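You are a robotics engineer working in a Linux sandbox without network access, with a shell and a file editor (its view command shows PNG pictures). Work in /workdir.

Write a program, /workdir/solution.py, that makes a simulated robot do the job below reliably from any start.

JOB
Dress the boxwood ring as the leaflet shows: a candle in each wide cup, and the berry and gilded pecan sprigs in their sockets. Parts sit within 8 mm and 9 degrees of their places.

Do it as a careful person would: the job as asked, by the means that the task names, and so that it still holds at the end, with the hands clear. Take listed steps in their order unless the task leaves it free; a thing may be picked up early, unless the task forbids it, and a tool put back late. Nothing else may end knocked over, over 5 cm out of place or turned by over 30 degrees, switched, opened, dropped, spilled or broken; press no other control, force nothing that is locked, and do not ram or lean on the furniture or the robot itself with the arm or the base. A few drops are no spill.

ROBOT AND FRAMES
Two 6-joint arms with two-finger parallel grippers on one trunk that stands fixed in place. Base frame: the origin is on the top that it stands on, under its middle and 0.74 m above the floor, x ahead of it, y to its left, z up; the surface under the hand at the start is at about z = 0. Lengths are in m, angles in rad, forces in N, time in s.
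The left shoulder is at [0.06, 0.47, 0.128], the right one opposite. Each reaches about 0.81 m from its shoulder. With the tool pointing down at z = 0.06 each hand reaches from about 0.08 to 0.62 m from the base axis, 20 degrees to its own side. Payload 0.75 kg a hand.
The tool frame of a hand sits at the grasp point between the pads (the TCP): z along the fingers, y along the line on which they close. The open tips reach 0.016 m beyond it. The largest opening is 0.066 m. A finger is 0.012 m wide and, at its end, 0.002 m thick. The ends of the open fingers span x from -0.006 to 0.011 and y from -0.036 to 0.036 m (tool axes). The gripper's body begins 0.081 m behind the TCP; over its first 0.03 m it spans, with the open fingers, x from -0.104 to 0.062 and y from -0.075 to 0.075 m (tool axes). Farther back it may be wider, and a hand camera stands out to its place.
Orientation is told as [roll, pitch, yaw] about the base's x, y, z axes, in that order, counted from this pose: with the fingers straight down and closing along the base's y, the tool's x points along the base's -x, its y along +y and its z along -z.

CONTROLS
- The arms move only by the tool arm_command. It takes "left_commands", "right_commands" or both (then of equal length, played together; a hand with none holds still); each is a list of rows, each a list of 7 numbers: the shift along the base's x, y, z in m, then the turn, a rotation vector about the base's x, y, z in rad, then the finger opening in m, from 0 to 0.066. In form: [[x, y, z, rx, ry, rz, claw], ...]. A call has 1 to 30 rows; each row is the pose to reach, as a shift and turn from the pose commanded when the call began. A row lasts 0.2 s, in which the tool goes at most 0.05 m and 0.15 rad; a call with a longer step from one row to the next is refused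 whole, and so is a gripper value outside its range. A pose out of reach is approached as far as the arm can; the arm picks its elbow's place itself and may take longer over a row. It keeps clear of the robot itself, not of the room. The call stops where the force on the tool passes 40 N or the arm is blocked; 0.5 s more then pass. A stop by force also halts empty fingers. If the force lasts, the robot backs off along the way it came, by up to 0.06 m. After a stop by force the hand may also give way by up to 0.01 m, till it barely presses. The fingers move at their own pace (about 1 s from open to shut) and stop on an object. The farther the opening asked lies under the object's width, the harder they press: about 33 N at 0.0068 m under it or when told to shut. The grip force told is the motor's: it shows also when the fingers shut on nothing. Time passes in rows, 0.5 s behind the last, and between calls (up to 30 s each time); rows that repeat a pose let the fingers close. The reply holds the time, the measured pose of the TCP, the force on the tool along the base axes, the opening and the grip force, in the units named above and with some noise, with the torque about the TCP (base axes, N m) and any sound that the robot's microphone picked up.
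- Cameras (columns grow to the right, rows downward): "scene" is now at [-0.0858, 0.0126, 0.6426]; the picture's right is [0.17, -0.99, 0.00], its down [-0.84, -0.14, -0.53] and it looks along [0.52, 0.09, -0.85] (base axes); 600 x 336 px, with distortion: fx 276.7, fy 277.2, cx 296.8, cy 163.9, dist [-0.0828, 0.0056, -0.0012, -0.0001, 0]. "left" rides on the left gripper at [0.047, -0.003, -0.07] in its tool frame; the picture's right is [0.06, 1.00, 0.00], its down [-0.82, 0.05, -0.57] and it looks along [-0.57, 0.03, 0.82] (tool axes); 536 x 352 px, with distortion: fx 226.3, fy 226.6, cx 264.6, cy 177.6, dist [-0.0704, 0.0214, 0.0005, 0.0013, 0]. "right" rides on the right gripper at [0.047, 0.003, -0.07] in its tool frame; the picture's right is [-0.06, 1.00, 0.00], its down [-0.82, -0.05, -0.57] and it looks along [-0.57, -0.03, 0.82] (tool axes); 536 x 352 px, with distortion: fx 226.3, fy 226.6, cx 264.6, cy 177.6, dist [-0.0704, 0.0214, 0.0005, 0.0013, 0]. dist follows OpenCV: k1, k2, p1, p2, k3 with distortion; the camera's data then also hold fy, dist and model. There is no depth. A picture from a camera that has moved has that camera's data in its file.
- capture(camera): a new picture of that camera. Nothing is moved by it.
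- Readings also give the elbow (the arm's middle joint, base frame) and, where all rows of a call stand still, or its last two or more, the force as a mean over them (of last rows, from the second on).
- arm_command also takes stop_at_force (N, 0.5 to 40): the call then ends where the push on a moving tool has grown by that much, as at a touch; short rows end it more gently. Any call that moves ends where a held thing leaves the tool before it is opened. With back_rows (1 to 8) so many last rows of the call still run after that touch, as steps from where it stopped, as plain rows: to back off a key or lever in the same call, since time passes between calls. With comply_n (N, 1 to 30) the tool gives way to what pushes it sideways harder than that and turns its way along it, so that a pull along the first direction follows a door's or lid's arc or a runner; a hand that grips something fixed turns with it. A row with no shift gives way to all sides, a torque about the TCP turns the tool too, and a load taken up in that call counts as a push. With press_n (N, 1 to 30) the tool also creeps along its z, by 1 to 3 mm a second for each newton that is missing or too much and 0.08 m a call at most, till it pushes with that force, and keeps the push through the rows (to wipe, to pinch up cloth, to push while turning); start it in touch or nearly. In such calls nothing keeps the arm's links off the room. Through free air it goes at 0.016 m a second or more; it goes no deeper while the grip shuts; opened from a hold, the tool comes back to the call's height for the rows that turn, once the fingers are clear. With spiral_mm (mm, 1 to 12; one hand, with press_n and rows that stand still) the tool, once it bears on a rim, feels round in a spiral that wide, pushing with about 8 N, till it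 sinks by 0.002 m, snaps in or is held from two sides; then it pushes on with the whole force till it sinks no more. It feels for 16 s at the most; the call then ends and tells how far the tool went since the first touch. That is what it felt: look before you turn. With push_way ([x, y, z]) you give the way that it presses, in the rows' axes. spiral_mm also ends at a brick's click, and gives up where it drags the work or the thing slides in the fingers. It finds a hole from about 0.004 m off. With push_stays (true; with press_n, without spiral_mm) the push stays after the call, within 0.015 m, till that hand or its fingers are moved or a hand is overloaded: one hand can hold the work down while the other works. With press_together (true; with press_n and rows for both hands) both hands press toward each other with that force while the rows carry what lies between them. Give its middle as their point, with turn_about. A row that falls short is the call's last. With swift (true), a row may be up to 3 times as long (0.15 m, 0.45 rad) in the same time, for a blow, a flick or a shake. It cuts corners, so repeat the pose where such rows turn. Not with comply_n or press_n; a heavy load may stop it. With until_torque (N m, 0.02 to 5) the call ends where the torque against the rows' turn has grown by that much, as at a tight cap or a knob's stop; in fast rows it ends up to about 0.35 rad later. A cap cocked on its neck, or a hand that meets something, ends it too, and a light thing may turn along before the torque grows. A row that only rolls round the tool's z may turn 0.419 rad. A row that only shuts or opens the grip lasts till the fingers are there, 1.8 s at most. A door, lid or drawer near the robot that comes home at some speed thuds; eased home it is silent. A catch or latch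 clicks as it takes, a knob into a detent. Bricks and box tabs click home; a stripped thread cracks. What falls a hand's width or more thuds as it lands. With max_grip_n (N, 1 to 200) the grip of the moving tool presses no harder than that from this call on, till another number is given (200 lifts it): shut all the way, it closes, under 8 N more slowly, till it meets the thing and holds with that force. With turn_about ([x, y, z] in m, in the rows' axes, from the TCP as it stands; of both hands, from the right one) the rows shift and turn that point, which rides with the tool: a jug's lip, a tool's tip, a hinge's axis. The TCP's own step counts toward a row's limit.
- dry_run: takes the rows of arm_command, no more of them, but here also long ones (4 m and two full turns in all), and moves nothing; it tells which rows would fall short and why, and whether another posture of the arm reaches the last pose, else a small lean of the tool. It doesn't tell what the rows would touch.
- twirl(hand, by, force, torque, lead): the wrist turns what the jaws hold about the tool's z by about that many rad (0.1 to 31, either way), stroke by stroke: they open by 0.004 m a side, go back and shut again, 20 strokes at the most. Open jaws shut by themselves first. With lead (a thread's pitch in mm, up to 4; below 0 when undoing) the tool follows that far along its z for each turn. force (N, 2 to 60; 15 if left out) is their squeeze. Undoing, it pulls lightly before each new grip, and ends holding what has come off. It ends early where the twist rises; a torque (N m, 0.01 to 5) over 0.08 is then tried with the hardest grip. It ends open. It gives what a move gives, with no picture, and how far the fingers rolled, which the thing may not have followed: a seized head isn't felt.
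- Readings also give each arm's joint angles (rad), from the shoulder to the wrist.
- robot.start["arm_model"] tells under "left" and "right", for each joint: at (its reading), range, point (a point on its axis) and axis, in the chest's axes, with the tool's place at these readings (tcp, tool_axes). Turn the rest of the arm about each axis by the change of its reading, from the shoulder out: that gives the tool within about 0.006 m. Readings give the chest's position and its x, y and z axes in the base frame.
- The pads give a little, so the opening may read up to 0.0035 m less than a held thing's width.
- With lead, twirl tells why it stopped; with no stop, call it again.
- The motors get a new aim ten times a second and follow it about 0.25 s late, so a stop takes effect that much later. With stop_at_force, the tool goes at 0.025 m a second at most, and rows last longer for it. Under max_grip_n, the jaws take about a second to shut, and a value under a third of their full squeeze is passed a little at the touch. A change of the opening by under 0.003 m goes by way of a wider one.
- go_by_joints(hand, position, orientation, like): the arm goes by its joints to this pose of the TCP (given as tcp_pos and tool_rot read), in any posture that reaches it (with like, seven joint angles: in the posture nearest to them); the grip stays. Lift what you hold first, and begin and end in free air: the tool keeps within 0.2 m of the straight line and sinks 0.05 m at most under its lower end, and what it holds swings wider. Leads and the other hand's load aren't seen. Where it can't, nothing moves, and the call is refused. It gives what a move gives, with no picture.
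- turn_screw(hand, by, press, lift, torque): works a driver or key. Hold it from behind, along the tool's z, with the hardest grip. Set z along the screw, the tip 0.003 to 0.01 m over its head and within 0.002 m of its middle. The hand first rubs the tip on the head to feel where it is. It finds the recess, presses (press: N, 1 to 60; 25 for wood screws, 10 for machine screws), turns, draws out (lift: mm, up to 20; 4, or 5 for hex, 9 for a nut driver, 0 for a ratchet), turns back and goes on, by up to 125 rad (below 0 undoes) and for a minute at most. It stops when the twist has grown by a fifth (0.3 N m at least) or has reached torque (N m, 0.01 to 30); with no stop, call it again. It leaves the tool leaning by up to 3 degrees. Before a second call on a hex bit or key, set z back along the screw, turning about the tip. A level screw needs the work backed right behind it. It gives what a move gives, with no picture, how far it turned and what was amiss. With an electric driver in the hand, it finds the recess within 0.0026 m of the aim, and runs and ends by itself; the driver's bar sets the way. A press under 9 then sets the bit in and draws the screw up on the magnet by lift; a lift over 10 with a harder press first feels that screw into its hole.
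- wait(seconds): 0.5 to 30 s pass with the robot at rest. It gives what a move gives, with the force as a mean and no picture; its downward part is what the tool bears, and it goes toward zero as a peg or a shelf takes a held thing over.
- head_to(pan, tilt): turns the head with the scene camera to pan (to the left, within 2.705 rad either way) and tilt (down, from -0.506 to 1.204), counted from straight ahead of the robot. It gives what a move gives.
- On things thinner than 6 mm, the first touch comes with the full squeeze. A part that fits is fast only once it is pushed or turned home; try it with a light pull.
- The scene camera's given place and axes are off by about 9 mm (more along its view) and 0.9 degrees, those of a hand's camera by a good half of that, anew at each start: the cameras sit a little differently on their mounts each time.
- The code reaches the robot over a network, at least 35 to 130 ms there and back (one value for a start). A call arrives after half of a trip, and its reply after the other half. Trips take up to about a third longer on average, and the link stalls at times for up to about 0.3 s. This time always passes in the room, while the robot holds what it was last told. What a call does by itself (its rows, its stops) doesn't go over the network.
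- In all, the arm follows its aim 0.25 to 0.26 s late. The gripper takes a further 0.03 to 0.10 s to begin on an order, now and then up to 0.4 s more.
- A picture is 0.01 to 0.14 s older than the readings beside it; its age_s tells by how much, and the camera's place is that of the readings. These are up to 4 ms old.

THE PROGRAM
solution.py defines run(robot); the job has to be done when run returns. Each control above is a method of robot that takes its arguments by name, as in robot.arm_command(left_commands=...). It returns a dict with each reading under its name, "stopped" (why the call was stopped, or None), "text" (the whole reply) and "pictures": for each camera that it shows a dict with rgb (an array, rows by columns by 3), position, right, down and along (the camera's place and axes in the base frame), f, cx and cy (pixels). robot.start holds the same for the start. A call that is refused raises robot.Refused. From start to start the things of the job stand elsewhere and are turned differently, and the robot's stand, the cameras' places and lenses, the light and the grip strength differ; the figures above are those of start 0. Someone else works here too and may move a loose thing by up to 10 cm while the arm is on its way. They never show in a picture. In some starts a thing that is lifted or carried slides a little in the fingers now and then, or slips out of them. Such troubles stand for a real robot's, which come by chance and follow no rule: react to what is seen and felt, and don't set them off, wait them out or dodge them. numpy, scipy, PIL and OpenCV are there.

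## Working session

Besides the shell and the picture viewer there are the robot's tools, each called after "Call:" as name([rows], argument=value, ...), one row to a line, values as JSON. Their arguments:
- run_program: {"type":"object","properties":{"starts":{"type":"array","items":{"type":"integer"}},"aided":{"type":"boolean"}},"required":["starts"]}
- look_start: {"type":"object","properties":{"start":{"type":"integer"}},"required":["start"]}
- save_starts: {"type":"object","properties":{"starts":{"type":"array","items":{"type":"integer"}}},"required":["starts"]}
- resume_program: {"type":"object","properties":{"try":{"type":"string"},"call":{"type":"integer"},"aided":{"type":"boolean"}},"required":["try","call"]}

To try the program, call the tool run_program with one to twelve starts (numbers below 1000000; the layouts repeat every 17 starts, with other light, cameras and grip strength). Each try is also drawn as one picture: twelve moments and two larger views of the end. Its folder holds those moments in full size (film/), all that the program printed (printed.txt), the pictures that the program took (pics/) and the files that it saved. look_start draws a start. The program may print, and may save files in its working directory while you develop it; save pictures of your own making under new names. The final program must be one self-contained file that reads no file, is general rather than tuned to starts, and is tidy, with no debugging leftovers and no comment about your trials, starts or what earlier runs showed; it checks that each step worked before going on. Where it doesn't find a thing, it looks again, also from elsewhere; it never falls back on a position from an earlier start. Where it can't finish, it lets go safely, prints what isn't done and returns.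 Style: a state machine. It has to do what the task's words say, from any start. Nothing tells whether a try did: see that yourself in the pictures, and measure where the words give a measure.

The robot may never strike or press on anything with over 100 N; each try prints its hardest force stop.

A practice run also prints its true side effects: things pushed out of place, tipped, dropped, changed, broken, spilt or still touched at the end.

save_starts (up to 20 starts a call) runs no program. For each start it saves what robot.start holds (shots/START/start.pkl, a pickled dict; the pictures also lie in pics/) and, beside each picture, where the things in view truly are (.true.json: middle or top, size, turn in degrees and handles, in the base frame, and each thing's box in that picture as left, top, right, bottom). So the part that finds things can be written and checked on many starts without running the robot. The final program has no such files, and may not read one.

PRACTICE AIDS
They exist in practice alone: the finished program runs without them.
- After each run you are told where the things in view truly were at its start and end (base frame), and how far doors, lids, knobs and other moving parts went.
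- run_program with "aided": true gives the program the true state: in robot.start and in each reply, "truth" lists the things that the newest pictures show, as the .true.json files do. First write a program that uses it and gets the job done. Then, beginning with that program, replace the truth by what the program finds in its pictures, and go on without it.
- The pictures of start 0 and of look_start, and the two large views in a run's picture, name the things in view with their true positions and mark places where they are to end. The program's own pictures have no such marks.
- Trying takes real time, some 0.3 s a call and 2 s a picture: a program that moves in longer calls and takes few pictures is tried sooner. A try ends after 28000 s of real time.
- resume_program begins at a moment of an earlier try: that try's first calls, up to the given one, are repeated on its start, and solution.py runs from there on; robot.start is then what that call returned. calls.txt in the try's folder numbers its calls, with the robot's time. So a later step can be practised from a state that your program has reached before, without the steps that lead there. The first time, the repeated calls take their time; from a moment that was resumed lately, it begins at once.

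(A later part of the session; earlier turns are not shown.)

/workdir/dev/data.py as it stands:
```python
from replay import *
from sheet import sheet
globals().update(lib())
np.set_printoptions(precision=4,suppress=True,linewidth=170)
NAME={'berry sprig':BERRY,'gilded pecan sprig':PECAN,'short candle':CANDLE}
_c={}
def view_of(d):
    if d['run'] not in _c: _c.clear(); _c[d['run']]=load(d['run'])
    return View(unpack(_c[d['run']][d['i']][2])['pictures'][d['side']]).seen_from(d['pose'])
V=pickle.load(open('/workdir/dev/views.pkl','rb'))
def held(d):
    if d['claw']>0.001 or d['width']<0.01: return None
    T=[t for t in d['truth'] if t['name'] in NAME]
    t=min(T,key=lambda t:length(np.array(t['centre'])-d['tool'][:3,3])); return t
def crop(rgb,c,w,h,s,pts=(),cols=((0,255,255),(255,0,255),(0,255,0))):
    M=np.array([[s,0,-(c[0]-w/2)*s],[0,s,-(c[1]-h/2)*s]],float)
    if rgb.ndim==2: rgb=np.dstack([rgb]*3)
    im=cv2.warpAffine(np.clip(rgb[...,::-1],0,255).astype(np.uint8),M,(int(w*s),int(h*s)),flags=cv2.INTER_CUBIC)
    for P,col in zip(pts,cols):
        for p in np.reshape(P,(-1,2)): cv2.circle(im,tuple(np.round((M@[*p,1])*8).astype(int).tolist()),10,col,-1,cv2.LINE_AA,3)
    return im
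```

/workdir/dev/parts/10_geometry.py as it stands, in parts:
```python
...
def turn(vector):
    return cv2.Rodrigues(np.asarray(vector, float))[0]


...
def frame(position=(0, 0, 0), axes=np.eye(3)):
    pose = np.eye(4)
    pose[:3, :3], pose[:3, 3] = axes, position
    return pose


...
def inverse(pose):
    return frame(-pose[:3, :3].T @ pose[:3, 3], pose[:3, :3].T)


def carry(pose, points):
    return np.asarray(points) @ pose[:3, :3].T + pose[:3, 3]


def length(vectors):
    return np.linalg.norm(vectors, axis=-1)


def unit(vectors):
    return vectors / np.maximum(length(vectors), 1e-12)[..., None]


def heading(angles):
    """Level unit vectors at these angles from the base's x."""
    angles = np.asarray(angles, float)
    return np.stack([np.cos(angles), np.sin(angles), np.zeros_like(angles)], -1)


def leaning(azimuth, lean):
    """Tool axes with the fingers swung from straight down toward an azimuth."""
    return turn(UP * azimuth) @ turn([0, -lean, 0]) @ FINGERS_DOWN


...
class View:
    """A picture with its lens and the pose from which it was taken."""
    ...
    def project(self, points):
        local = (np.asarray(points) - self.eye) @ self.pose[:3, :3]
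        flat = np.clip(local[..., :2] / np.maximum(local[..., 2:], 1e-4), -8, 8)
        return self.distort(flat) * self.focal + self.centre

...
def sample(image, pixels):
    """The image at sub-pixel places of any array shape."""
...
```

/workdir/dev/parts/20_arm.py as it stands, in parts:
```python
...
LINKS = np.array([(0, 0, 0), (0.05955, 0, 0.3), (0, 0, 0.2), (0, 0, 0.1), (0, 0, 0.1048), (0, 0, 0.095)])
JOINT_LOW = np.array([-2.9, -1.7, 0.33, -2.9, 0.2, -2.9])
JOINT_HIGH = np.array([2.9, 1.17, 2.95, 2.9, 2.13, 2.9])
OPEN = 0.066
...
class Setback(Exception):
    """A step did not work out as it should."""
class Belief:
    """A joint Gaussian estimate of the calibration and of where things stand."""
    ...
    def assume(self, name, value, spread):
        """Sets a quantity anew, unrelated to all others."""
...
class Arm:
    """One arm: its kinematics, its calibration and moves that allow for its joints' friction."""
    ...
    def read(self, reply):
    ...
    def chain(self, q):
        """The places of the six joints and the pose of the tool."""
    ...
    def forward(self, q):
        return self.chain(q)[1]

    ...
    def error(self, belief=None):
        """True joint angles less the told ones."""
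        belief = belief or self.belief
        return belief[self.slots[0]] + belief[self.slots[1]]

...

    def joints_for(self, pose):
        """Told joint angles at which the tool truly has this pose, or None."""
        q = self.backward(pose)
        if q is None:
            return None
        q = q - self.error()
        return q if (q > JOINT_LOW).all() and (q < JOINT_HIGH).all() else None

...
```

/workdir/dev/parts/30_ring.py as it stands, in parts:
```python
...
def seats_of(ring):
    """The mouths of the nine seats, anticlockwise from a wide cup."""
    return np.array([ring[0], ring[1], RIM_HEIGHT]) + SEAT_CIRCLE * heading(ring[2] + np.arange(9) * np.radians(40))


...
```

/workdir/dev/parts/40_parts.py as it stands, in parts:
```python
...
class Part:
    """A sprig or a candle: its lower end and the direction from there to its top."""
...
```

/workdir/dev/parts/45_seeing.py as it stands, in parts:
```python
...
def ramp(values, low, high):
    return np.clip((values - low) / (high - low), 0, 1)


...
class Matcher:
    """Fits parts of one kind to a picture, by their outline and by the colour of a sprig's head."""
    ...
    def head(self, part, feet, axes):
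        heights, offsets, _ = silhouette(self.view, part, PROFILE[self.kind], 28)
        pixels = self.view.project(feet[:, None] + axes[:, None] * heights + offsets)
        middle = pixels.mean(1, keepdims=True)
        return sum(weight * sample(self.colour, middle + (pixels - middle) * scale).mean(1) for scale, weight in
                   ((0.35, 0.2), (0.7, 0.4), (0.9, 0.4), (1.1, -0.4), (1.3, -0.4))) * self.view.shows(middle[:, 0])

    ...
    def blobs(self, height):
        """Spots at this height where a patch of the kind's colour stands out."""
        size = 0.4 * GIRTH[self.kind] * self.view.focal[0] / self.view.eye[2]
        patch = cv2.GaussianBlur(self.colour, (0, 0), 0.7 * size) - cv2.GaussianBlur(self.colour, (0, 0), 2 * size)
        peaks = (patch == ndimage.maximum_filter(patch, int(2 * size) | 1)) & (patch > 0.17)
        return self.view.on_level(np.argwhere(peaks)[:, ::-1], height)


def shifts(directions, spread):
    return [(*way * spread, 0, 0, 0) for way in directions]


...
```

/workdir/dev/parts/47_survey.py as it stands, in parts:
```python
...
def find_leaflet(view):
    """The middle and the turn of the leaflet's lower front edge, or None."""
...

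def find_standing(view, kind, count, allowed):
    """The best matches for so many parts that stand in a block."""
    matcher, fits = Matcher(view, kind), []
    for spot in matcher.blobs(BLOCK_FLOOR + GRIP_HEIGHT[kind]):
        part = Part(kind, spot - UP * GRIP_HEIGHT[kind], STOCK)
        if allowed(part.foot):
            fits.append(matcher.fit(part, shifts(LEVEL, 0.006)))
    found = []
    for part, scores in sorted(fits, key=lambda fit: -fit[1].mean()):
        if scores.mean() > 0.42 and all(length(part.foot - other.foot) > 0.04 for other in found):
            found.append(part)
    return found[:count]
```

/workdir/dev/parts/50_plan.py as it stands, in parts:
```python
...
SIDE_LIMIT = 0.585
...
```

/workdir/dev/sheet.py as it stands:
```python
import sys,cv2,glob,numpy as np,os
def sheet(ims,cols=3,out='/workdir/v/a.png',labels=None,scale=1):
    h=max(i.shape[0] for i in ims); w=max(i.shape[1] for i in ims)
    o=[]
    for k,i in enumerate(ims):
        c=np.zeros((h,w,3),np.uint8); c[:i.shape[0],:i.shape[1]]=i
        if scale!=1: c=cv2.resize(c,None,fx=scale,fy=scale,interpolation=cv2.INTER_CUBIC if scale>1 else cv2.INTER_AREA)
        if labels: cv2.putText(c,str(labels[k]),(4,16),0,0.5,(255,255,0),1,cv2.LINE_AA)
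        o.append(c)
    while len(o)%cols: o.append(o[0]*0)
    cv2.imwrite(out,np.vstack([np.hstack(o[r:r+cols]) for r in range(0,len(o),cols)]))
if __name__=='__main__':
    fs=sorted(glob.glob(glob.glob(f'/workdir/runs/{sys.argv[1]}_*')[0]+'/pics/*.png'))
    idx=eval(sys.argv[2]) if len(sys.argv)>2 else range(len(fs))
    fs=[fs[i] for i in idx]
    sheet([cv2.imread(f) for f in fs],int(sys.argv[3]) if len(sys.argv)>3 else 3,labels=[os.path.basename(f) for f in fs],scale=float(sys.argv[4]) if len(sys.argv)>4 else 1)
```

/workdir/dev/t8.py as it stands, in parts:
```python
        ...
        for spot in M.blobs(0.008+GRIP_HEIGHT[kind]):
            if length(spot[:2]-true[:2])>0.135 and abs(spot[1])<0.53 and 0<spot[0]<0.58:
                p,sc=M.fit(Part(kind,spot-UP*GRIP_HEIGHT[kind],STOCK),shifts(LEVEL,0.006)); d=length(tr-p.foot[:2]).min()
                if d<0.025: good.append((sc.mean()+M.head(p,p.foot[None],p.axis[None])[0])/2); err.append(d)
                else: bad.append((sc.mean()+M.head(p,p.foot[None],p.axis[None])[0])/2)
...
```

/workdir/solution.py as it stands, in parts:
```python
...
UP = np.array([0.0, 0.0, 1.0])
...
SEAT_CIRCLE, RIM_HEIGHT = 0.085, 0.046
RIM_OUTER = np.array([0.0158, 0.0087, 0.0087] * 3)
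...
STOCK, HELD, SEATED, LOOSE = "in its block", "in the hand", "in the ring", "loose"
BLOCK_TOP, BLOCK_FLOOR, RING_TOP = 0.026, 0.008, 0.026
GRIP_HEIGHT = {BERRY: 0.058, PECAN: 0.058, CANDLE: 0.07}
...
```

View /workdir/v/a.png

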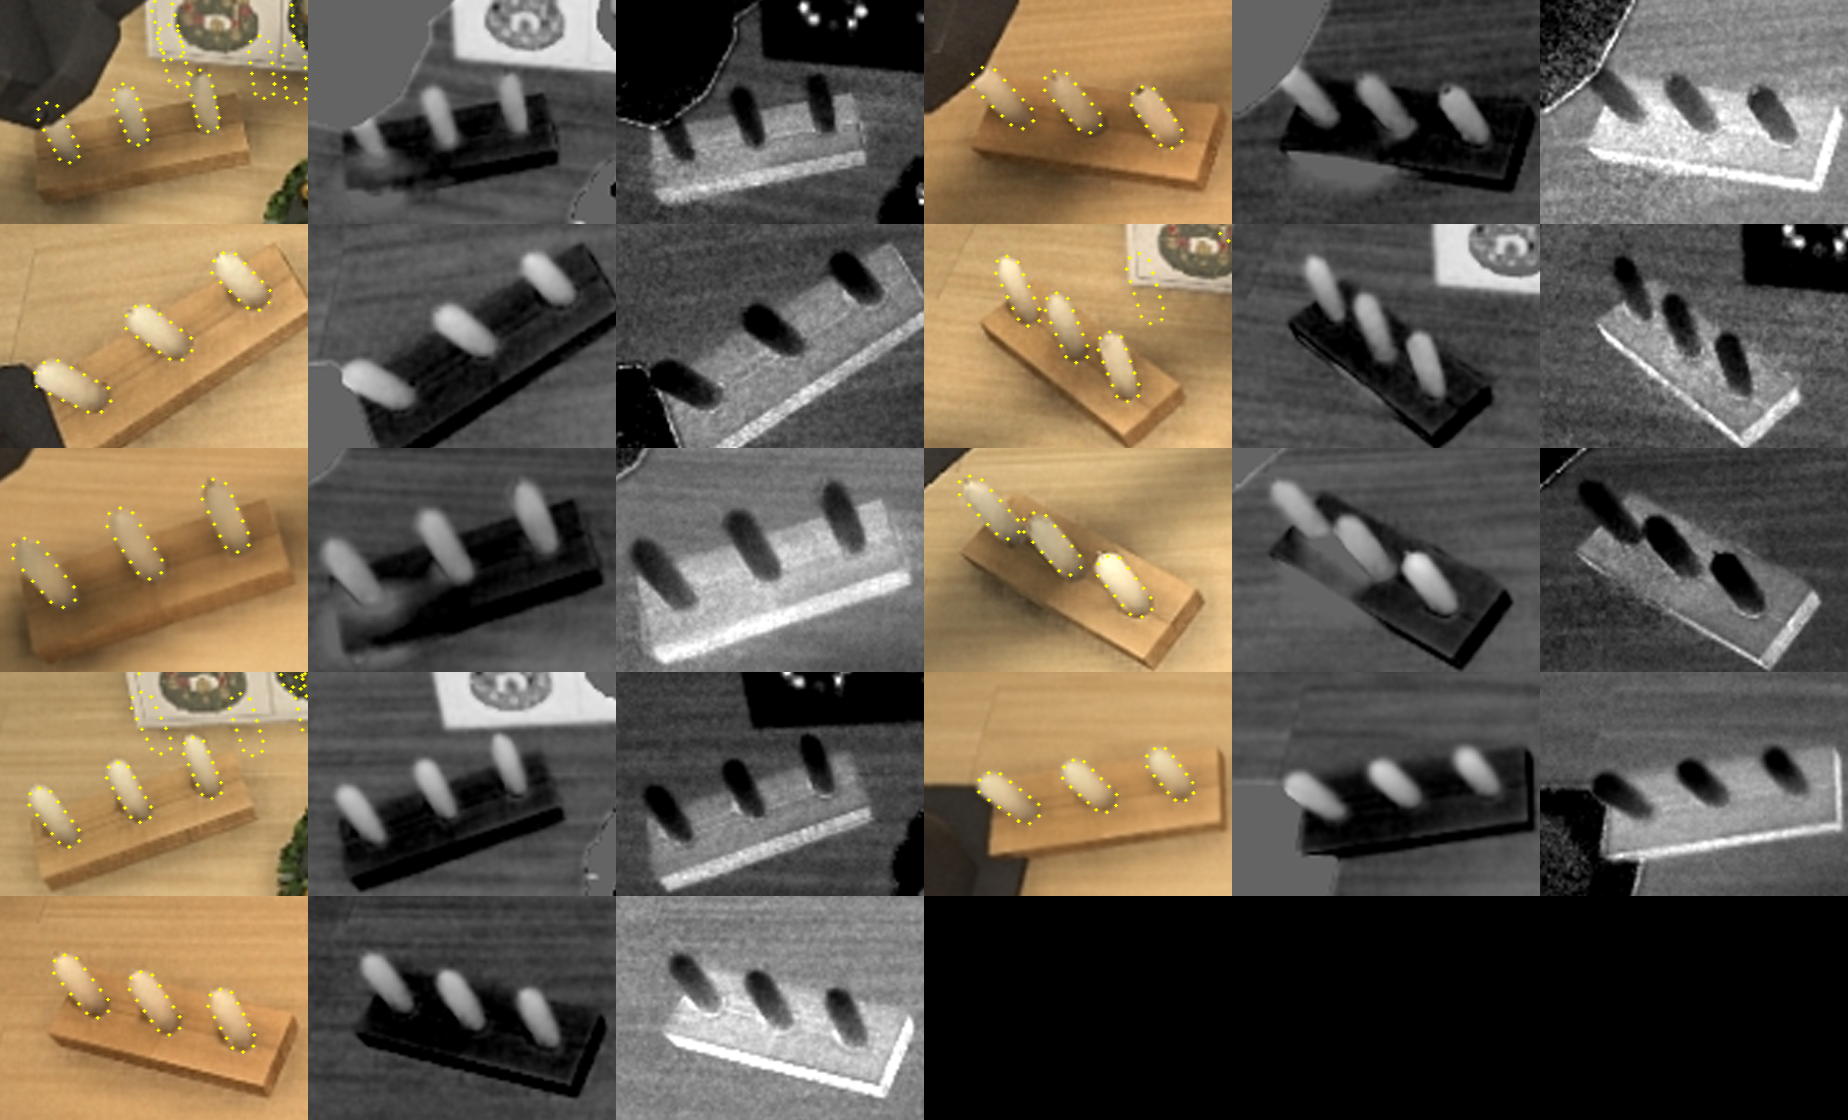

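```bash
cd /workdir/dev; python3 - <<'E'
s=open('parts/47_survey.py').read()
a=s.index('def find_standing')
s=s[:a]+'''def block_around(view, foot):
    """The share of a foot's near surroundings that is of the blocks' wood, which is redder than the table."""
    red, green, blue = np.moveaxis(cv2.GaussianBlur(view.rgb, (0, 0), 0.8) + 6, 2, 0)
    hue = red / green / np.median((red / green)[red > 1.25 * blue])
    wood = ramp(hue, 1.02, 1.05) * ramp(hue, 1.4, 1.3) * ramp(blue / green, 0.45, 0.55)
    toward = np.arctan2(*(view.eye - foot)[1::-1])
    return sample(wood, view.project([*foot[:2], BLOCK_TOP] + 0.019 * heading(toward + np.linspace(-1.5, 1.5, 12)))).mean()


def find_standing(view, kind):
    """The parts of a kind that stand in a block, the clearest first."""
    matcher = Matcher(view, kind)
    guesses = [Part(kind, spot - UP * GRIP_HEIGHT[kind], STOCK) for spot in matcher.blobs(BLOCK_FLOOR + GRIP_HEIGHT[kind])
               if -0.05 < spot[0] < 0.62 and abs(spot[1]) < SIDE_LIMIT]
    found = []
    for part, scores in sorted((matcher.fit(part, shifts(LEVEL, 0.006)) for part in guesses), key=lambda fit: -fit[1][0]):
        if (scores[0] > 0.45 and block_around(view, part.foot) > 0.55
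                and all(length(part.foot - other.foot) > 0.04 for other in found)):
            found.append(part)
    return found


'''
open('parts/47_survey.py','w').write(s)
s=open('t8.py').read().replace("(sc.mean()+M.head(p,p.foot[None],p.axis[None])[0])/2","block_around(v,p.foot)*(sc[0]>0.4)").replace("length(spot[:2]-true[:2])>0.135 and abs(spot[1])<0.53 and 0<spot[0]<0.58","abs(spot[1])<0.585 and -0.05<spot[0]<0.62")
open('t8.py','w').write(s)
E
python3 t8.py | cut -c1-9,40-
```

```text
s0      0| 3/3 0.96 0.00 5 | 3/3 0.94 0.00 2 | 3/3 0.00 0.00 6 3.1s
s1      0/3 1.00 0.00 15 | 3/3 1.00 0.00 11 | 3/3 1.00 0.00 12 2.9s
s2      0 | 3/3 1.00 0.00 1 | 3/3 1.00 0.00 2 | 3/3 1.00 0.00 4 2.3s
s3      03/3 1.00 0.00 8 | 3/3 0.91 0.00 7 | 3/3 1.00 0.77 9 2.9s
s4      0/3 1.00 0.00 7 | 3/3 1.00 0.00 6 | 3/3 1.00 0.00 9 3.2s
s5      0| 3/3 1.00 0.00 5 | 3/3 1.00 0.00 4 | 3/3 1.00 0.03 6 3.1s
s6      07 | 3/3 1.00 0.00 8 | 3/3 1.00 0.00 7 | 3/3 1.00 0.00 7 3.4s
s7      0/3 1.00 0.00 14 | 3/3 1.00 0.00 13 | 3/3 0.76 0.05 7 3.4s
s8      03/3 1.00 0.00 4 | 3/3 1.00 0.00 7 | 3/3 1.00 0.00 4 3.0s
s9      0 0.00 6 | 3/3 1.00 0.00 9 | 1/3 1.00 0.24 14 3.3s
s10     0| 3/3 1.00 0.00 6 | 3/3 1.00 0.00 4 | 3/3 1.00 0.33 6 3.2s
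s11     05 | 3/3 1.00 0.00 14 | 3/3 1.00 0.00 16 | 3/3 1.00 0.14 10 3.2s
s12     03/3 1.00 0.00 8 | 3/3 0.95 0.00 8 | 3/3 1.00 0.22 17 2.4s
s13     0 0.00 15 | 3/3 1.00 0.00 14 | 2/3 1.00 0.40 16 2.5s
s14     0/3 1.00 0.00 1 | 3/3 1.00 0.00 3 | 3/3 0.65 0.40 6 2.7s
s15     03/3 1.00 0.00 5 | 3/3 1.00 0.00 6 | 3/3 0.00 0.00 5 2.4s
s16     03/3 0.94 0.00 13 | 3/3 0.98 0.00 12 | 2/3 1.00 0.51 20 3.2s
t0_8    0| 3/3 1.00 0.00 6 | 3/3 0.96 0.00 3 | 3/3 1.00 0.00 5 2.9s
t0_136  2| 2/0 0.00 0.00 11 | 2/2 0.95 0.54 4 | 3/3 1.00 0.00 6 3.0s
t0_231  3| 3/0 0.00 0.00 21 | 1/0 0.07 0.46 10 | 3/2 0.01 0.00 13 2.9s
t1_8    0 | 3/3 1.00 0.00 15 | 3/3 1.00 0.00 12 | 3/3 1.00 0.00 9 3.0s
t1_120  4 | 3/0 0.00 0.00 16 | 3/2 0.00 0.01 12 | 3/3 1.00 0.00 9 2.8s
t1_267  8 | 3/0 0.00 0.00 19 | 3/0 0.00 0.00 20 | 2/0 0.06 0.00 18 2.8s
10_8    0| 3/3 1.00 0.00 5 | 3/3 1.00 0.00 3 | 3/3 1.00 0.16 6 3.0s
10_120  2| 2/1 0.00 0.45 7 | 3/2 0.00 0.00 6 | 3/3 1.00 0.15 6 3.2s
10_273  5| 2/1 0.00 0.38 11 | 3/0 0.00 0.00 7 | 2/1 0.12 0.14 11 2.9s
t2_8    0] 3 | 3/3 1.00 0.00 1 | 3/3 1.00 0.00 2 | 3/3 1.00 0.00 4 2.4s
t2_114  1] 3 | 2/0 0.00 0.20 21 | 2/2 1.00 0.00 2 | 3/3 1.00 0.00 3 2.2s
t2_249  5] 3 | 2/0 0.00 0.20 21 | 2/0 0.00 0.00 12 | 3/0 0.00 0.00 13 2.4s
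t3_8    03/3 1.00 0.00 8 | 3/3 0.78 0.00 8 | 3/3 1.00 0.00 3 2.8s
t3_127  21/0 0.03 0.99 15 | 3/2 0.02 0.00 13 | 3/3 1.00 0.00 5 2.7s
t3_271  61/0 0.01 0.96 16 | 3/0 0.00 0.00 14 | 2/0 0.00 0.00 13 2.5s
t5_8    03/3 1.00 0.00 3 | 3/3 1.00 0.00 4 | 3/3 0.85 0.00 4 2.8s
t5_126  43/0 0.00 0.00 10 | 3/2 0.00 0.08 9 | 3/3 0.84 0.01 4 2.8s
t5_233  6| 3/0 0.00 0.00 10 | 3/0 0.00 0.08 10 | 3/1 0.00 0.00 21 2.8s
```

```bash
cd /workdir/dev; cat > parts/40_parts.py <<'E'
# ---------------------------------------------------------------- the parts

BERRY, PECAN, CANDLE = "berry sprig", "gilded pecan sprig", "candle"
ORDER, KIND_AT = (BERRY, PECAN, CANDLE), (CANDLE, BERRY, PECAN) * 3
STOCK, HELD, SEATED, LOOSE = "in its block", "in the hand", "in the ring", "loose"
BLOCK_TOP, BLOCK_FLOOR, RING_TOP = 0.026, 0.008, 0.026
LEAFLET_HALF, LEAFLET_TOP = 0.21, 0.265
GRIP_HEIGHT = {BERRY: 0.057, PECAN: 0.057, CANDLE: 0.07}
GIRTH = {BERRY: 0.042, PECAN: 0.042, CANDLE: 0.021}
PAD = np.array([0.003, 0.0, 0.005])


class Part:
    """A sprig or a candle: its lower end and the direction from there to its top."""

    def __init__(self, kind, foot, place, axis=UP):
        self.kind, self.foot, self.axis, self.place = kind, np.array(foot, float), np.array(axis, float), place

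    def at(self, height):
        return self.foot + self.axis * height

    @property
    def grip_point(self):
        return self.at(GRIP_HEIGHT[self.kind])

    def carried(self, pose):
        return Part(self.kind, carry(pose, self.foot), HELD, pose[:3, :3] @ self.axis)

    def distance(self, points):
        low, high = (0.005, 0.088) if self.kind == CANDLE else (0.045, 0.06)
        return to_segments(points, self.at(low)[None], self.at(high)[None])[:, 0] - GIRTH[self.kind] / 2


def hold_of(kind, lean):
    """A part in the tool's frame, as it is held by fingers that lean by this much against its axis."""
    axis = leaning(0, lean)[2]
    return Part(kind, PAD - axis * GRIP_HEIGHT[kind], HELD, axis)


def tool_for(hold, part, azimuth):
    """The pose of the tool, pointing toward an azimuth, at which the held part stands as this one does."""
    axes = leaning(azimuth, np.arctan2(-hold.axis[0], -hold.axis[2]))
    pivot = np.cross(axes @ hold.axis, part.axis)
    axes = turn(unit(pivot) * np.arctan2(length(pivot), axes @ hold.axis @ part.axis)) @ axes
    return frame(part.foot - axes @ hold.foot, axes)


def above(pose, height):
    return frame(UP * height) @ pose


def behind(pose, distance):
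    return pose @ frame(-UP * distance)


E
cat > parts/50_plan.py <<'E'
# ---------------------------------------------------------------- keeping clear

SIDE_LIMIT, BACK_LIMIT = 0.59, 0.68
BODY_POINTS = np.array(list(itertools.product((-0.03, 0.02, 0.062), np.linspace(-0.075, 0.075, 7), (-0.081,)))
                       + list(itertools.product((-0.03, 0.05), (-0.075, 0, 0.075), (-0.125,)))
                       + list(itertools.product((-0.07, -0.106), (-0.03, 0.03), (-0.081, -0.14)))
                       + [(0.047, 0, -0.064), (0.06, 0, -0.072), (0.07, 0, -0.095)])
FINGER_POINTS = np.array([(0.003 + side * wide, thick * outer, z) for side in (-1, 1) for outer in (0, 1)
                          for wide, thick, z in [(0.006, 0.002, 0.016), (0.009, 0.009, 0.0), (0.013, 0.015, -0.015),
                                                 (0.019, 0.025, -0.035), (0.025, 0.038, -0.06)]])


def hand_points(width):
    fingers = FINGER_POINTS + [0, width / 2, 0]
    return np.vstack([fingers, fingers * [1, -1, 1], BODY_POINTS])


def to_segments(points, starts, ends):
    """Distances, points by segments."""
    span = ends - starts
    offset = points[:, None] - starts
    share = np.clip((offset * span).sum(2) / (span * span).sum(1), 0, 1)
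    return length(offset - share[..., None] * span)


def to_drum(points, centre, radius, height):
    side, top = length(points[:, :2] - centre[:2]) - radius, points[:, 2] - height
    return np.hypot(np.maximum(side, 0), np.maximum(top, 0)) + np.minimum(np.maximum(side, top), 0)


class Room:
    """What stands on the table, and ways for an arm that keep clear of it."""

    def __init__(self, belief, arms):
        self.belief, self.arms = belief, arms
        self.parts, self.block_spots = [], []
        self.leaflet = None

    def to_fixtures(self, points):
        gaps = [SIDE_LIMIT - points[:, 1], np.maximum(SIDE_LIMIT + points[:, 1], points[:, 2] - 0.3),
                BACK_LIMIT - points[:, 0], to_drum(points, np.zeros(2), 0.055, 0.06),
                to_segments(points, np.zeros((1, 3)), np.array([[-0.1, 0, 0.64]]))[:, 0] - 0.03]
        if self.leaflet is not None:
            x, y, z = carry(inverse(self.leaflet), points).T
            gaps.append(np.max([0.93 * (0.35 * z - x) - 0.005, np.abs(y) - LEAFLET_HALF - 0.02, z - LEAFLET_TOP], 0))
        return np.min(gaps, 0)

    def to_things(self, points, ignore=None):
        gaps = [points[:, 2] + 0.006] + [to_drum(points, spot, 0.045, BLOCK_TOP - 0.004) for spot in self.block_spots]
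        gaps += [part.distance(points) for part in self.parts if part is not ignore]
        if "ring" in self.belief.slots:
            ring = self.belief["ring"]
            band = np.abs(length(points[:, :2] - ring[:2]) - SEAT_CIRCLE) - 0.03
            gaps.append(np.maximum(band, points[:, 2] - RING_TOP + 0.004))
            gaps += [to_drum(points, seat, radius, RIM_HEIGHT) for seat, radius in zip(seats_of(ring), RIM_OUTER)]
        return np.min(gaps, 0)

    def to_robot(self, arm, q, width, places, hand):
        """The gap of a hand to its own arm, to the zone kept free round that arm's base, and to the other arm."""
        tips = np.array(list(itertools.product((-0.018, 0.018), np.linspace(-1, 1, 5) * (width / 2 + 0.027), (0.016,))))
        other = next(each for each in self.arms if each is not arm)
        joints, tool = other.chain(other.q)
        return min(to_drum(hand, arm.shoulder, 0.07, 0.165).min(), to_drum(hand, arm.shoulder, 0.115, 0.025).min(),
                   to_drum(carry(arm.forward(q), tips), arm.shoulder, 0.099, 0.09).min(),
                   to_segments(hand, places[1:2], places[2:3]).min() - 0.045,
                   to_segments(hand, places[2:3], places[3:4]).min() - 0.035,
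                   (to_segments(hand, joints[[2, 4]], np.array([joints[4], tool[:3, 3]])) - [0.08, 0.13]).min())

    def clearance(self, arm, q, width, ignore=None, hold=None):
        """The least gap between the arm, its hand or the part that it holds and anything else."""
        true = q + arm.error()
        places, tool = arm.chain(true)
        hand = carry(tool, hand_points(width))
        forearm = np.vstack([np.linspace(places[2], places[4], 5), places[4] + 0.06 * tool[:3, 2]])
        upper = frame(arm.shoulder, turn(arm.axes[0] * true[0]) @ turn(arm.axes[1] * true[1]))
        elbow = carry(upper, list(itertools.product((-0.02, 0.08), (-0.055, 0.055), (0.305,))))
        gaps = [self.to_fixtures(hand).min() - 0.008, self.to_fixtures(forearm).min() - 0.035,
                self.to_fixtures(elbow).min() - 0.006, self.to_things(hand, ignore).min(),
                self.to_robot(arm, q, width, places, hand)]
        if hold is not None:
            load = hold.carried(tool).at(np.array([[0.0], [0.03]]))
            gaps += [self.to_things(load).min() - 0.011, self.to_fixtures(load).min() - 0.02,
                     to_drum(load, arm.shoulder, 0.085, 0.165).min()]
        return min(gaps)

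    def gap_at(self, arm, poses, width, ignore=None):
        """The least clearance over these poses of the tool; below zero where one is out of reach."""
        joints = [arm.joints_for(pose, spare=0.06) for pose in poses]
        if any(q is None for q in joints) or np.abs(np.diff(joints, axis=0)).max(initial=0) > 1.2:
            return -1.0
        return min(self.clearance(arm, q, width, ignore) for q in joints)

    def best_azimuth(self, arm, hold, part, width):
        """The merit and the azimuth of the best way to hold a part where it is; the merit is below zero if none is free."""
        outward = np.arctan2(*(part.foot - arm.shoulder)[1::-1])
        lying = part.axis[2] < 0.8
        choices = [(-1.0, outward)]
        for change in [np.arctan2(*part.axis[1::-1]) - outward] if lying else np.radians(np.arange(-168, 169, 8)):
            pose = tool_for(hold, part, outward + change)
            poses = [behind(pose, STAND_OFF), behind(pose, STAND_OFF / 2), behind(pose, 0.02), pose, above(pose, LIFT)]
            gap = self.gap_at(arm, poses, width, part)
            if gap > 0.001:
                sight = np.linspace(carry(above(pose, 0.025), arm.mount[:3, 3]), part.at(0.02), 8)
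                seen = min([other.distance(sight).min() for other in self.parts if other is not part] + [0.015])
                choices.append((0.03 + min(gap, 0.016) + 0.5 * seen - 0.0015 * min(change ** 2, 9), outward + change))
        return max(choices)

    def route(self, arm, goal, hold=None):
        """Joint angles that lead to the goal through free air."""
        def gap(q):
            return self.clearance(arm, q, max(arm.width, arm.claw), hold=hold)

        ends = [(arm.forward(q)[:3, 3], gap(q)) for q in (arm.q, goal)]

        def free(a, b, margin):
            for q in np.linspace(a, b, int(np.abs((b - a) * [3, 3, 2, 1, 1, 0.7]).max() / 0.08) + 3)[1:]:
                spot = arm.forward(q)[:3, 3]
                if gap(q) < min(margin, *(room - 0.003 + 7 * margin * length(spot - end) for end, room in ends)):
                    return False
            return True

        def exits(q, margin):
            poses = [above(behind(arm.forward(q + arm.error()), back), rise) for rise, back in
                     ((0.05, 0), (0, 0.06), (0.03, 0.03), (0.1, 0), (0, 0.12), (-0.06, 0.15))]
            return [[]] + [[out] for out in map(arm.joints_for, poses) if out is not None and free(q, out, margin)]

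        hubs = [arm.joints_for(frame(arm.shoulder + out * heading(swing) + UP * 0.11, leaning(swing, 0.2)))
                for swing in np.array([arm.q[0], (arm.q[0] + goal[0]) / 2, goal[0], 0.2, 0.7]) * arm.sign
                for out in (0.34, 0.42)]
        hubs = [[]] + [[np.append(q[:5], (arm.q[5] + goal[5]) / 2)] for q in hubs if q is not None]
        for margin in (0.02, 0.01, 0.004):
            if free(arm.q, goal, margin):
                return [goal]
            ways = [[arm.q, *first, *hub, *last, goal] for first, hub, last in
                    itertools.product(exits(arm.q, margin), hubs, exits(goal, margin))]
            for way in sorted(ways, key=lambda way: length(np.diff(way, axis=0)).sum())[:200]:
                if all(free(a, b, margin) for a, b in zip(way, way[1:])):
                    return way[1:]
        raise Setback(f"no free way for the {arm.side} arm")


E
python3 - <<'E'
s=open('parts/20_arm.py').read()
s=s.replace("JOINT_LOW = np.array([-2.9, -1.7, 0.33, -2.9, 0.2, -2.9])","JOINT_LOW = np.array([-3.0, -1.7, 0.3, -3.0, 0.16, -3.03])").replace("JOINT_HIGH = np.array([2.9, 1.17, 2.95, 2.9, 2.13, 2.9])","JOINT_HIGH = np.array([3.0, 1.2, 3.0, 3.0, 2.17, 3.03])")
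s=s.replace("def joints_for(self, pose):","def joints_for(self, pose, spare=0.0):").replace("(q > JOINT_LOW).all() and (q < JOINT_HIGH).all()","(q > JOINT_LOW + spare).all() and (q < JOINT_HIGH - spare).all()")
open('parts/20_arm.py','w').write(s)
s=open('parts/50_plan.py').read()
s=s.replace("SIDE_LIMIT, BACK_LIMIT = 0.59, 0.68\n","SIDE_LIMIT, BACK_LIMIT = 0.59, 0.68\nSTAND_OFF, LIFT = 0.09, 0.035\n")
open('parts/50_plan.py','w').write(s)
E
cat > t10.py <<'E'
from data import *
import json,time,sys
for s in range(17):
    t0=time.time(); st=pickle.load(open(f'/workdir/shots/{s}/start.pkl','rb')); T=[]
    for c in('scene','left','right'):
        for t in json.load(open(f'/workdir/shots/{s}/pics/000_{c}.true.json'))['things']:
            if not any(x['centre']==t['centre'] for x in T): T.append(t)
    class R: start=st
    B=Belief(); A={k:Arm(R,k,B) for k in('left','right')}; room=Room(B,list(A.values())); D={t['name']:t for t in T}
    t=D['boxwood ring']; B.assume('ring',[*t['centre'][:2],np.radians(t['yaw']+90)],[1e-3]*3)
    room.leaflet=find_leaflet(View(st['pictures']['scene']))
    for a in A.values(): a.q=a.park=a.joints_for(frame([0.37,-0.44*a.sign,0.25],leaning(0,0.2)))
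    room.parts=[Part(NAME[t['name']],[*t['centre'][:2],0.008],STOCK) for t in T if t['name'] in NAME]; room.block_spots=[p.foot for p in room.parts]
    out=f'{s:2d}'
    for kind in ORDER:
        a=A['left' if kind==CANDLE else 'right']; S=seats_of(B['ring'])
        for seat in sorted([i for i in range(9) if KIND_AT[i]==kind],key=lambda i:-length(S[i]-a.shoulder)):
            goal=Part(kind,S[seat]-UP*0.02,SEATED); w=GIRTH[kind]; C=[]
            for lean in(0.52,0.64,0.76,0.42):
                h=hold_of(kind,lean); m2,az2=room.best_azimuth(a,h,goal,w+0.01)
                for p in room.parts:
                    if p.kind==kind and p.place==STOCK and m2>0:
                        m1,az1=room.best_azimuth(a,h,p,w+0.014); C.append((min(m1,m2)-0.02*abs(lean-0.52),lean,az1,az2,p,h))
                if C and max(c[0] for c in C)>0.04: break
            if not C: out+=' --'; continue
            m,lean,az1,az2,p,h=max(C,key=lambda c:c[0])
            if m<0: out+=' NONE'; continue
            rel=lambda az,p:int(round(np.degrees(az-np.arctan2(*(p.foot-a.shoulder)[1::-1]))))
            G=tool_for(h,p,az1); P=tool_for(h,goal,az2); n=''
            try:
                a.q=a.park; a.width=a.claw=w+0.014; n+=str(len(room.route(a,a.joints_for(behind(G,STAND_OFF))))); room.parts.remove(p)
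                a.q=a.joints_for(above(G,LIFT)); a.width=a.claw=w; q=a.joints_for(above(P,0.05))
                if q is None: n+='H'; q=a.joints_for(above(P,0.035))
                n+=str(len(room.route(a,q,h))); room.parts.append(goal)
                a.q=a.joints_for(behind(P,STAND_OFF)); n+=str(len(room.route(a,a.park)))
            except Setback: n+='X'
            a.q=a.park; out+=f' |{m*1e3-30:.0f} {"" if lean==0.52 else lean} {rel(az1,p)} {rel(az2,goal)} {n}'
    print(out,f'{time.time()-t0:.0f}s')
E
python3 t10.py
```

```text
 0 |23  8 0 121 |23  8 0 131 |24  0 0 111 |20  -16 -64 131 |18  -8 -32 111 |24  0 0 121 |22  -32 -8 131 |22  -32 8 131 |23  -24 16 122 11s
 1 |23  16 0 121 |24  0 0 131 |24  0 0 131 |19  -32 -56 121 |18  -16 -24 121 |24  0 0 121 |22  -16 48 141 |22  -32 8 131 |23  -40 24 122 11s
 2 |23  0 0 111 |23  -16 0 111 |22  -64 0 111 |16  0 -48 121 |18  0 -24 121 |22  16 0 121 |22  -48 8 131 |22  -56 40 131 |22  -56 -16 122 9s
 3 |23  32 0 131 |22  -64 0 121 |11  88 0 121 |22  32 -56 121 |18  -24 -16 131 |23  24 0 121 |22  -32 8 131 |22  -56 24 121 |22  -56 8 122 10s
 4 |23  16 0 111 |23  24 0 121 |22  56 0 221 |20  24 -72 121 |23  8 0 131 |19  0 104 111 |23  -32 8 131 |22  -32 40 131 |23  -32 16 122 11s
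 5 |23  24 0 121 |23  32 0 131 |22  56 0 121 |22  32 -64 121 |18  -24 -24 121 |24  0 0 121 |22  -48 0 131 |21  72 16 221 |21  -80 16 122 10s
 6 |24  0 0 111 |22  -56 0 121 |10  -88 0 121 |22  8 -56 121 |18  24 -16 121 |23  8 0 111 |21  -72 8 131 |18  112 24 231 NONE 10s
 7 |24  0 0 121 |24  0 0 121 |24  0 0 121 |21  16 -56 1H21 |18  24 -24 121 |24  0 0 121 |22  0 8 131 |23  -16 24 121 |23  -32 40 132 11s
 8 |23  8 0 111 |22  -48 0 121 |21  -80 0 121 |21  16 -72 131 |18  24 -24 111 |23  16 0 121 |22  64 0 131 |21  72 16 231 |21  -80 0 122 10s
 9 |23  16 0 121 |24  0 0 121 |24  0 0 121 |21  32 -72 131 |18  -24 104 121 |24  0 0 121 |22  -24 0 131 |23  -24 16 131 |23  0 16 232 11s
10 |24  0 0 111 |21  -72 0 121 |-4 0.42 -160 0 121 |21  0 -72 121 |18  24 -40 121 |22  64 0 121 |20  80 0 231 |17  120 16 221 NONE 10s
11 |23  8 0 131 |23  8 0 131 |24  0 0 111 |21  -24 -80 131 |19  -8 104 121 |24  0 0 121 |22  64 -8 231 |20  88 8 221 |14  -128 0 132 10s
12 |24  0 0 121 |24  0 0 121 |24  0 0 121 |22  24 -56 131 |18  32 -24 121 |24  0 0 131 |22  -48 16 131 |22  -48 32 121 |23  -40 16 132 10s
13 |24  0 0 111 |22  -64 0 121 |10 0.42 160 0 131 |19  8 -56 121 |18  16 -24 111 |22  56 0 121 |22  -56 0 131 |22  -56 16 131 |22  -64 32 132 10s
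14 |23  8 0 121 |24  0 0 131 |24  0 0 111 |22  -24 -64 121 |18  -16 -24 111 |24  0 0 121 |22  -24 8 131 |22  -48 24 121 |22  -56 24 122 9s
15 |24  0 0 121 |24  0 0 111 |22  -56 0 111 |22  0 -56 121 |18  8 -24 131 |23  24 0 111 |22  0 8 121 |22  -16 24 121 |23  -32 32 132 10s
16 |23  -16 0 111 |23  -32 0 111 |11 0.42 -152 0 121 |22  0 -64 121 |18  24 -32 131 |18  88 0 121 |22  -24 0 131 |22  -48 16 131 |22  -64 24 122 9s
```

```bash
cd /workdir/dev; cat > t11.py <<'E'
src=open('t10.py').read().split("    out=f'{s:2d}'")[0].replace('range(17)','(6,10)')
exec(src+'''
    for a,kind in((A['left'],CANDLE),(A['right'],BERRY)):
      p=min(room.parts,key=lambda p:length(p.foot-a.shoulder)); d=p.foot-a.shoulder; print(s,kind,p.foot,length(d[:2]),np.arctan2(d[1],d[0])); keep=room.parts
      room.parts=[x for x in keep if x.kind!=kind or x is p]
      for lean in(0.42,0.52,0.64,0.76,0.88):
        h=hold_of(kind,lean); o=f'{lean}'
        for da in(-164,-156,-148,-135,-120,120,135,148,156,164):
            G=tool_for(h,p,np.arctan2(d[1],d[0])+np.radians(da)); w=GIRTH[kind]+0.012
            g=[room.gap_at(a,[x],w,p) for x in(G,above(G,0.025),behind(G,0.09))]; o+=' |'+' '.join('  x' if x==-1 else f'{x*1e3:3.0f}' for x in g)
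        print(o)
      room.parts=keep
''')
E
python3 t11.py
```

```text
6 candle [0.122 0.353 0.008] 0.132365441109075 -1.0841720252622353
0.42 |  x   x   x |-14 -26 -14 |-15 -26 -15 |-17 -28 -15 |-20 -29 -14 |-33 -47 -34 |-24 -39 -25 |-19 -33 -20 |-16 -30 -17 |  x   x   x
0.52 |  x   x   x | -1  -7   6 | -7  -8   5 |-11 -10   5 |-11 -12   4 |-11 -25 -11 |-11 -16   4 | -7 -11   5 | -1  -8   6 |  x   x   x
0.64 |  x   x   x |  x  15   x | -6  13  -1 | -8   9   1 | -8   2   7 | -8   2   7 | -8  12   1 | -6  17  -1 |  x  17   x |  x   x   x
0.76 |  x   x   x |  x   x   x | -6  14  -6 | -6  10  -5 | -6   0   0 | -6   0   0 | -6  10  -5 | -6  14  -6 |  x   x   x |  x   x   x
0.88 |  x   x   x |  x   x   x | -3   8 -12 | -3   8 -11 | -3  -1  -6 | -3  -1  -6 | -3   8 -11 | -3   8 -12 |  x   x   x |  x   x   x
6 berry sprig [ 0.196 -0.385  0.008] 0.1602928881766125 0.5589299594262094
0.42 |  x   x   x |  8  23  17 |  9  17  17 |  9   9  22 |  3   3  29 |  3   3  29 |  9   9  22 | 17  17  17 | 24  24  17 |  x   x   x
0.52 |  x   x   x |  6  21  11 |  8  17  11 |  9   9  15 |  3   3  23 |  3   3  23 |  9   9  15 | 15  17  11 | 19  24  11 |  x   x   x
0.64 |  x   x   x |  3  19   3 |  8  18   4 |  9  10   7 |  3   5  15 |  3   5  15 |  6  10   7 |  7  18   4 | 11  25   3 |  x   x   x
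0.76 |  x   x   x |  x  17   x | -0  18  -4 |  9  11  -0 |  3   7   7 |  3   7   7 | -2  11  -0 | -0  19  -4 |  x  18   x |  x   x   x
0.88 |  x   x   x |  x   x   x | -8  11 -11 |  3  14  -8 |  4  10  -1 | -2  10  -1 | -9  13  -8 | -6  11 -11 |  x   x   x |  x   x   x
10 candle [0.132 0.365 0.008] 0.12731457104353766 -0.9697225722971472
0.42 |  x   x   x |-14 -24 -13 |-13 -23 -12 |-13 -22  -9 |-13 -20  -4 |-41 -55 -43 |-31 -45 -33 |-25 -38 -26 |-22 -35 -23 |  x   x   x
0.52 |  x   x   x | -6  -7   6 |-11  -6   5 |-11  -6   7 |-11  -4  13 |-18 -34 -14 |-11 -24  -5 |-11 -17   1 | -6 -14   4 |  x   x   x
0.64 |  x   x   x |  x  14   x | -8  13  -0 | -8   7   1 | -8  -3   6 | -8  -6   6 | -8   4   1 | -8   9  -0 |  x  12   x |  x   x   x
0.76 |  x   x   x |  x   x   x | -6  14  -6 | -6   5  -5 | -6  -4  -0 | -6  -4  -0 | -6   5  -5 | -6  14  -6 |  x   x   x |  x   x   x
0.88 |  x   x   x |  x   x   x | -3   8 -11 | -3   3 -11 | -6  -6  -6 | -6  -6  -6 | -3   3 -11 | -3   8 -11 |  x   x   x |  x   x   x
10 berry sprig [ 0.12  -0.352  0.008] 0.1323782459469833 1.1003920638583053
0.42 |  x   x   x | -2  -1  16 | -9  -1  16 |-19  -1  19 |-25  -2  25 |-25  -2  25 |-19  -1  19 | -9  -1  16 | -2  -1  16 |  x   x   x
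0.52 |  x   x   x | -2   1  11 | -9   1  11 |-19   1  13 |-24  -4  19 |-24  -4  19 |-19   1  13 | -9   1  11 | -2   1  11 |  x   x   x
0.64 |  x   x   x |  x   4   x | -9   4   5 |-18   4   7 |-21  -5  12 |-21  -5  12 |-18   4   7 | -9   4   5 |  x   4   x |  x   x   x
0.76 |  x   x   x |  x   x   x | -8   6  -1 |-18   6   0 |-19  -7   5 |-19  -7   5 |-18   6   0 | -8   6  -1 |  x   x   x |  x   x   x
0.88 |  x   x   x |  x   x   x |  x   9  -7 |-16   4  -6 |-16  -8  -1 |-16  -8  -1 |-16   4  -6 |  x   9  -7 |  x   x   x |  x   x   x
```

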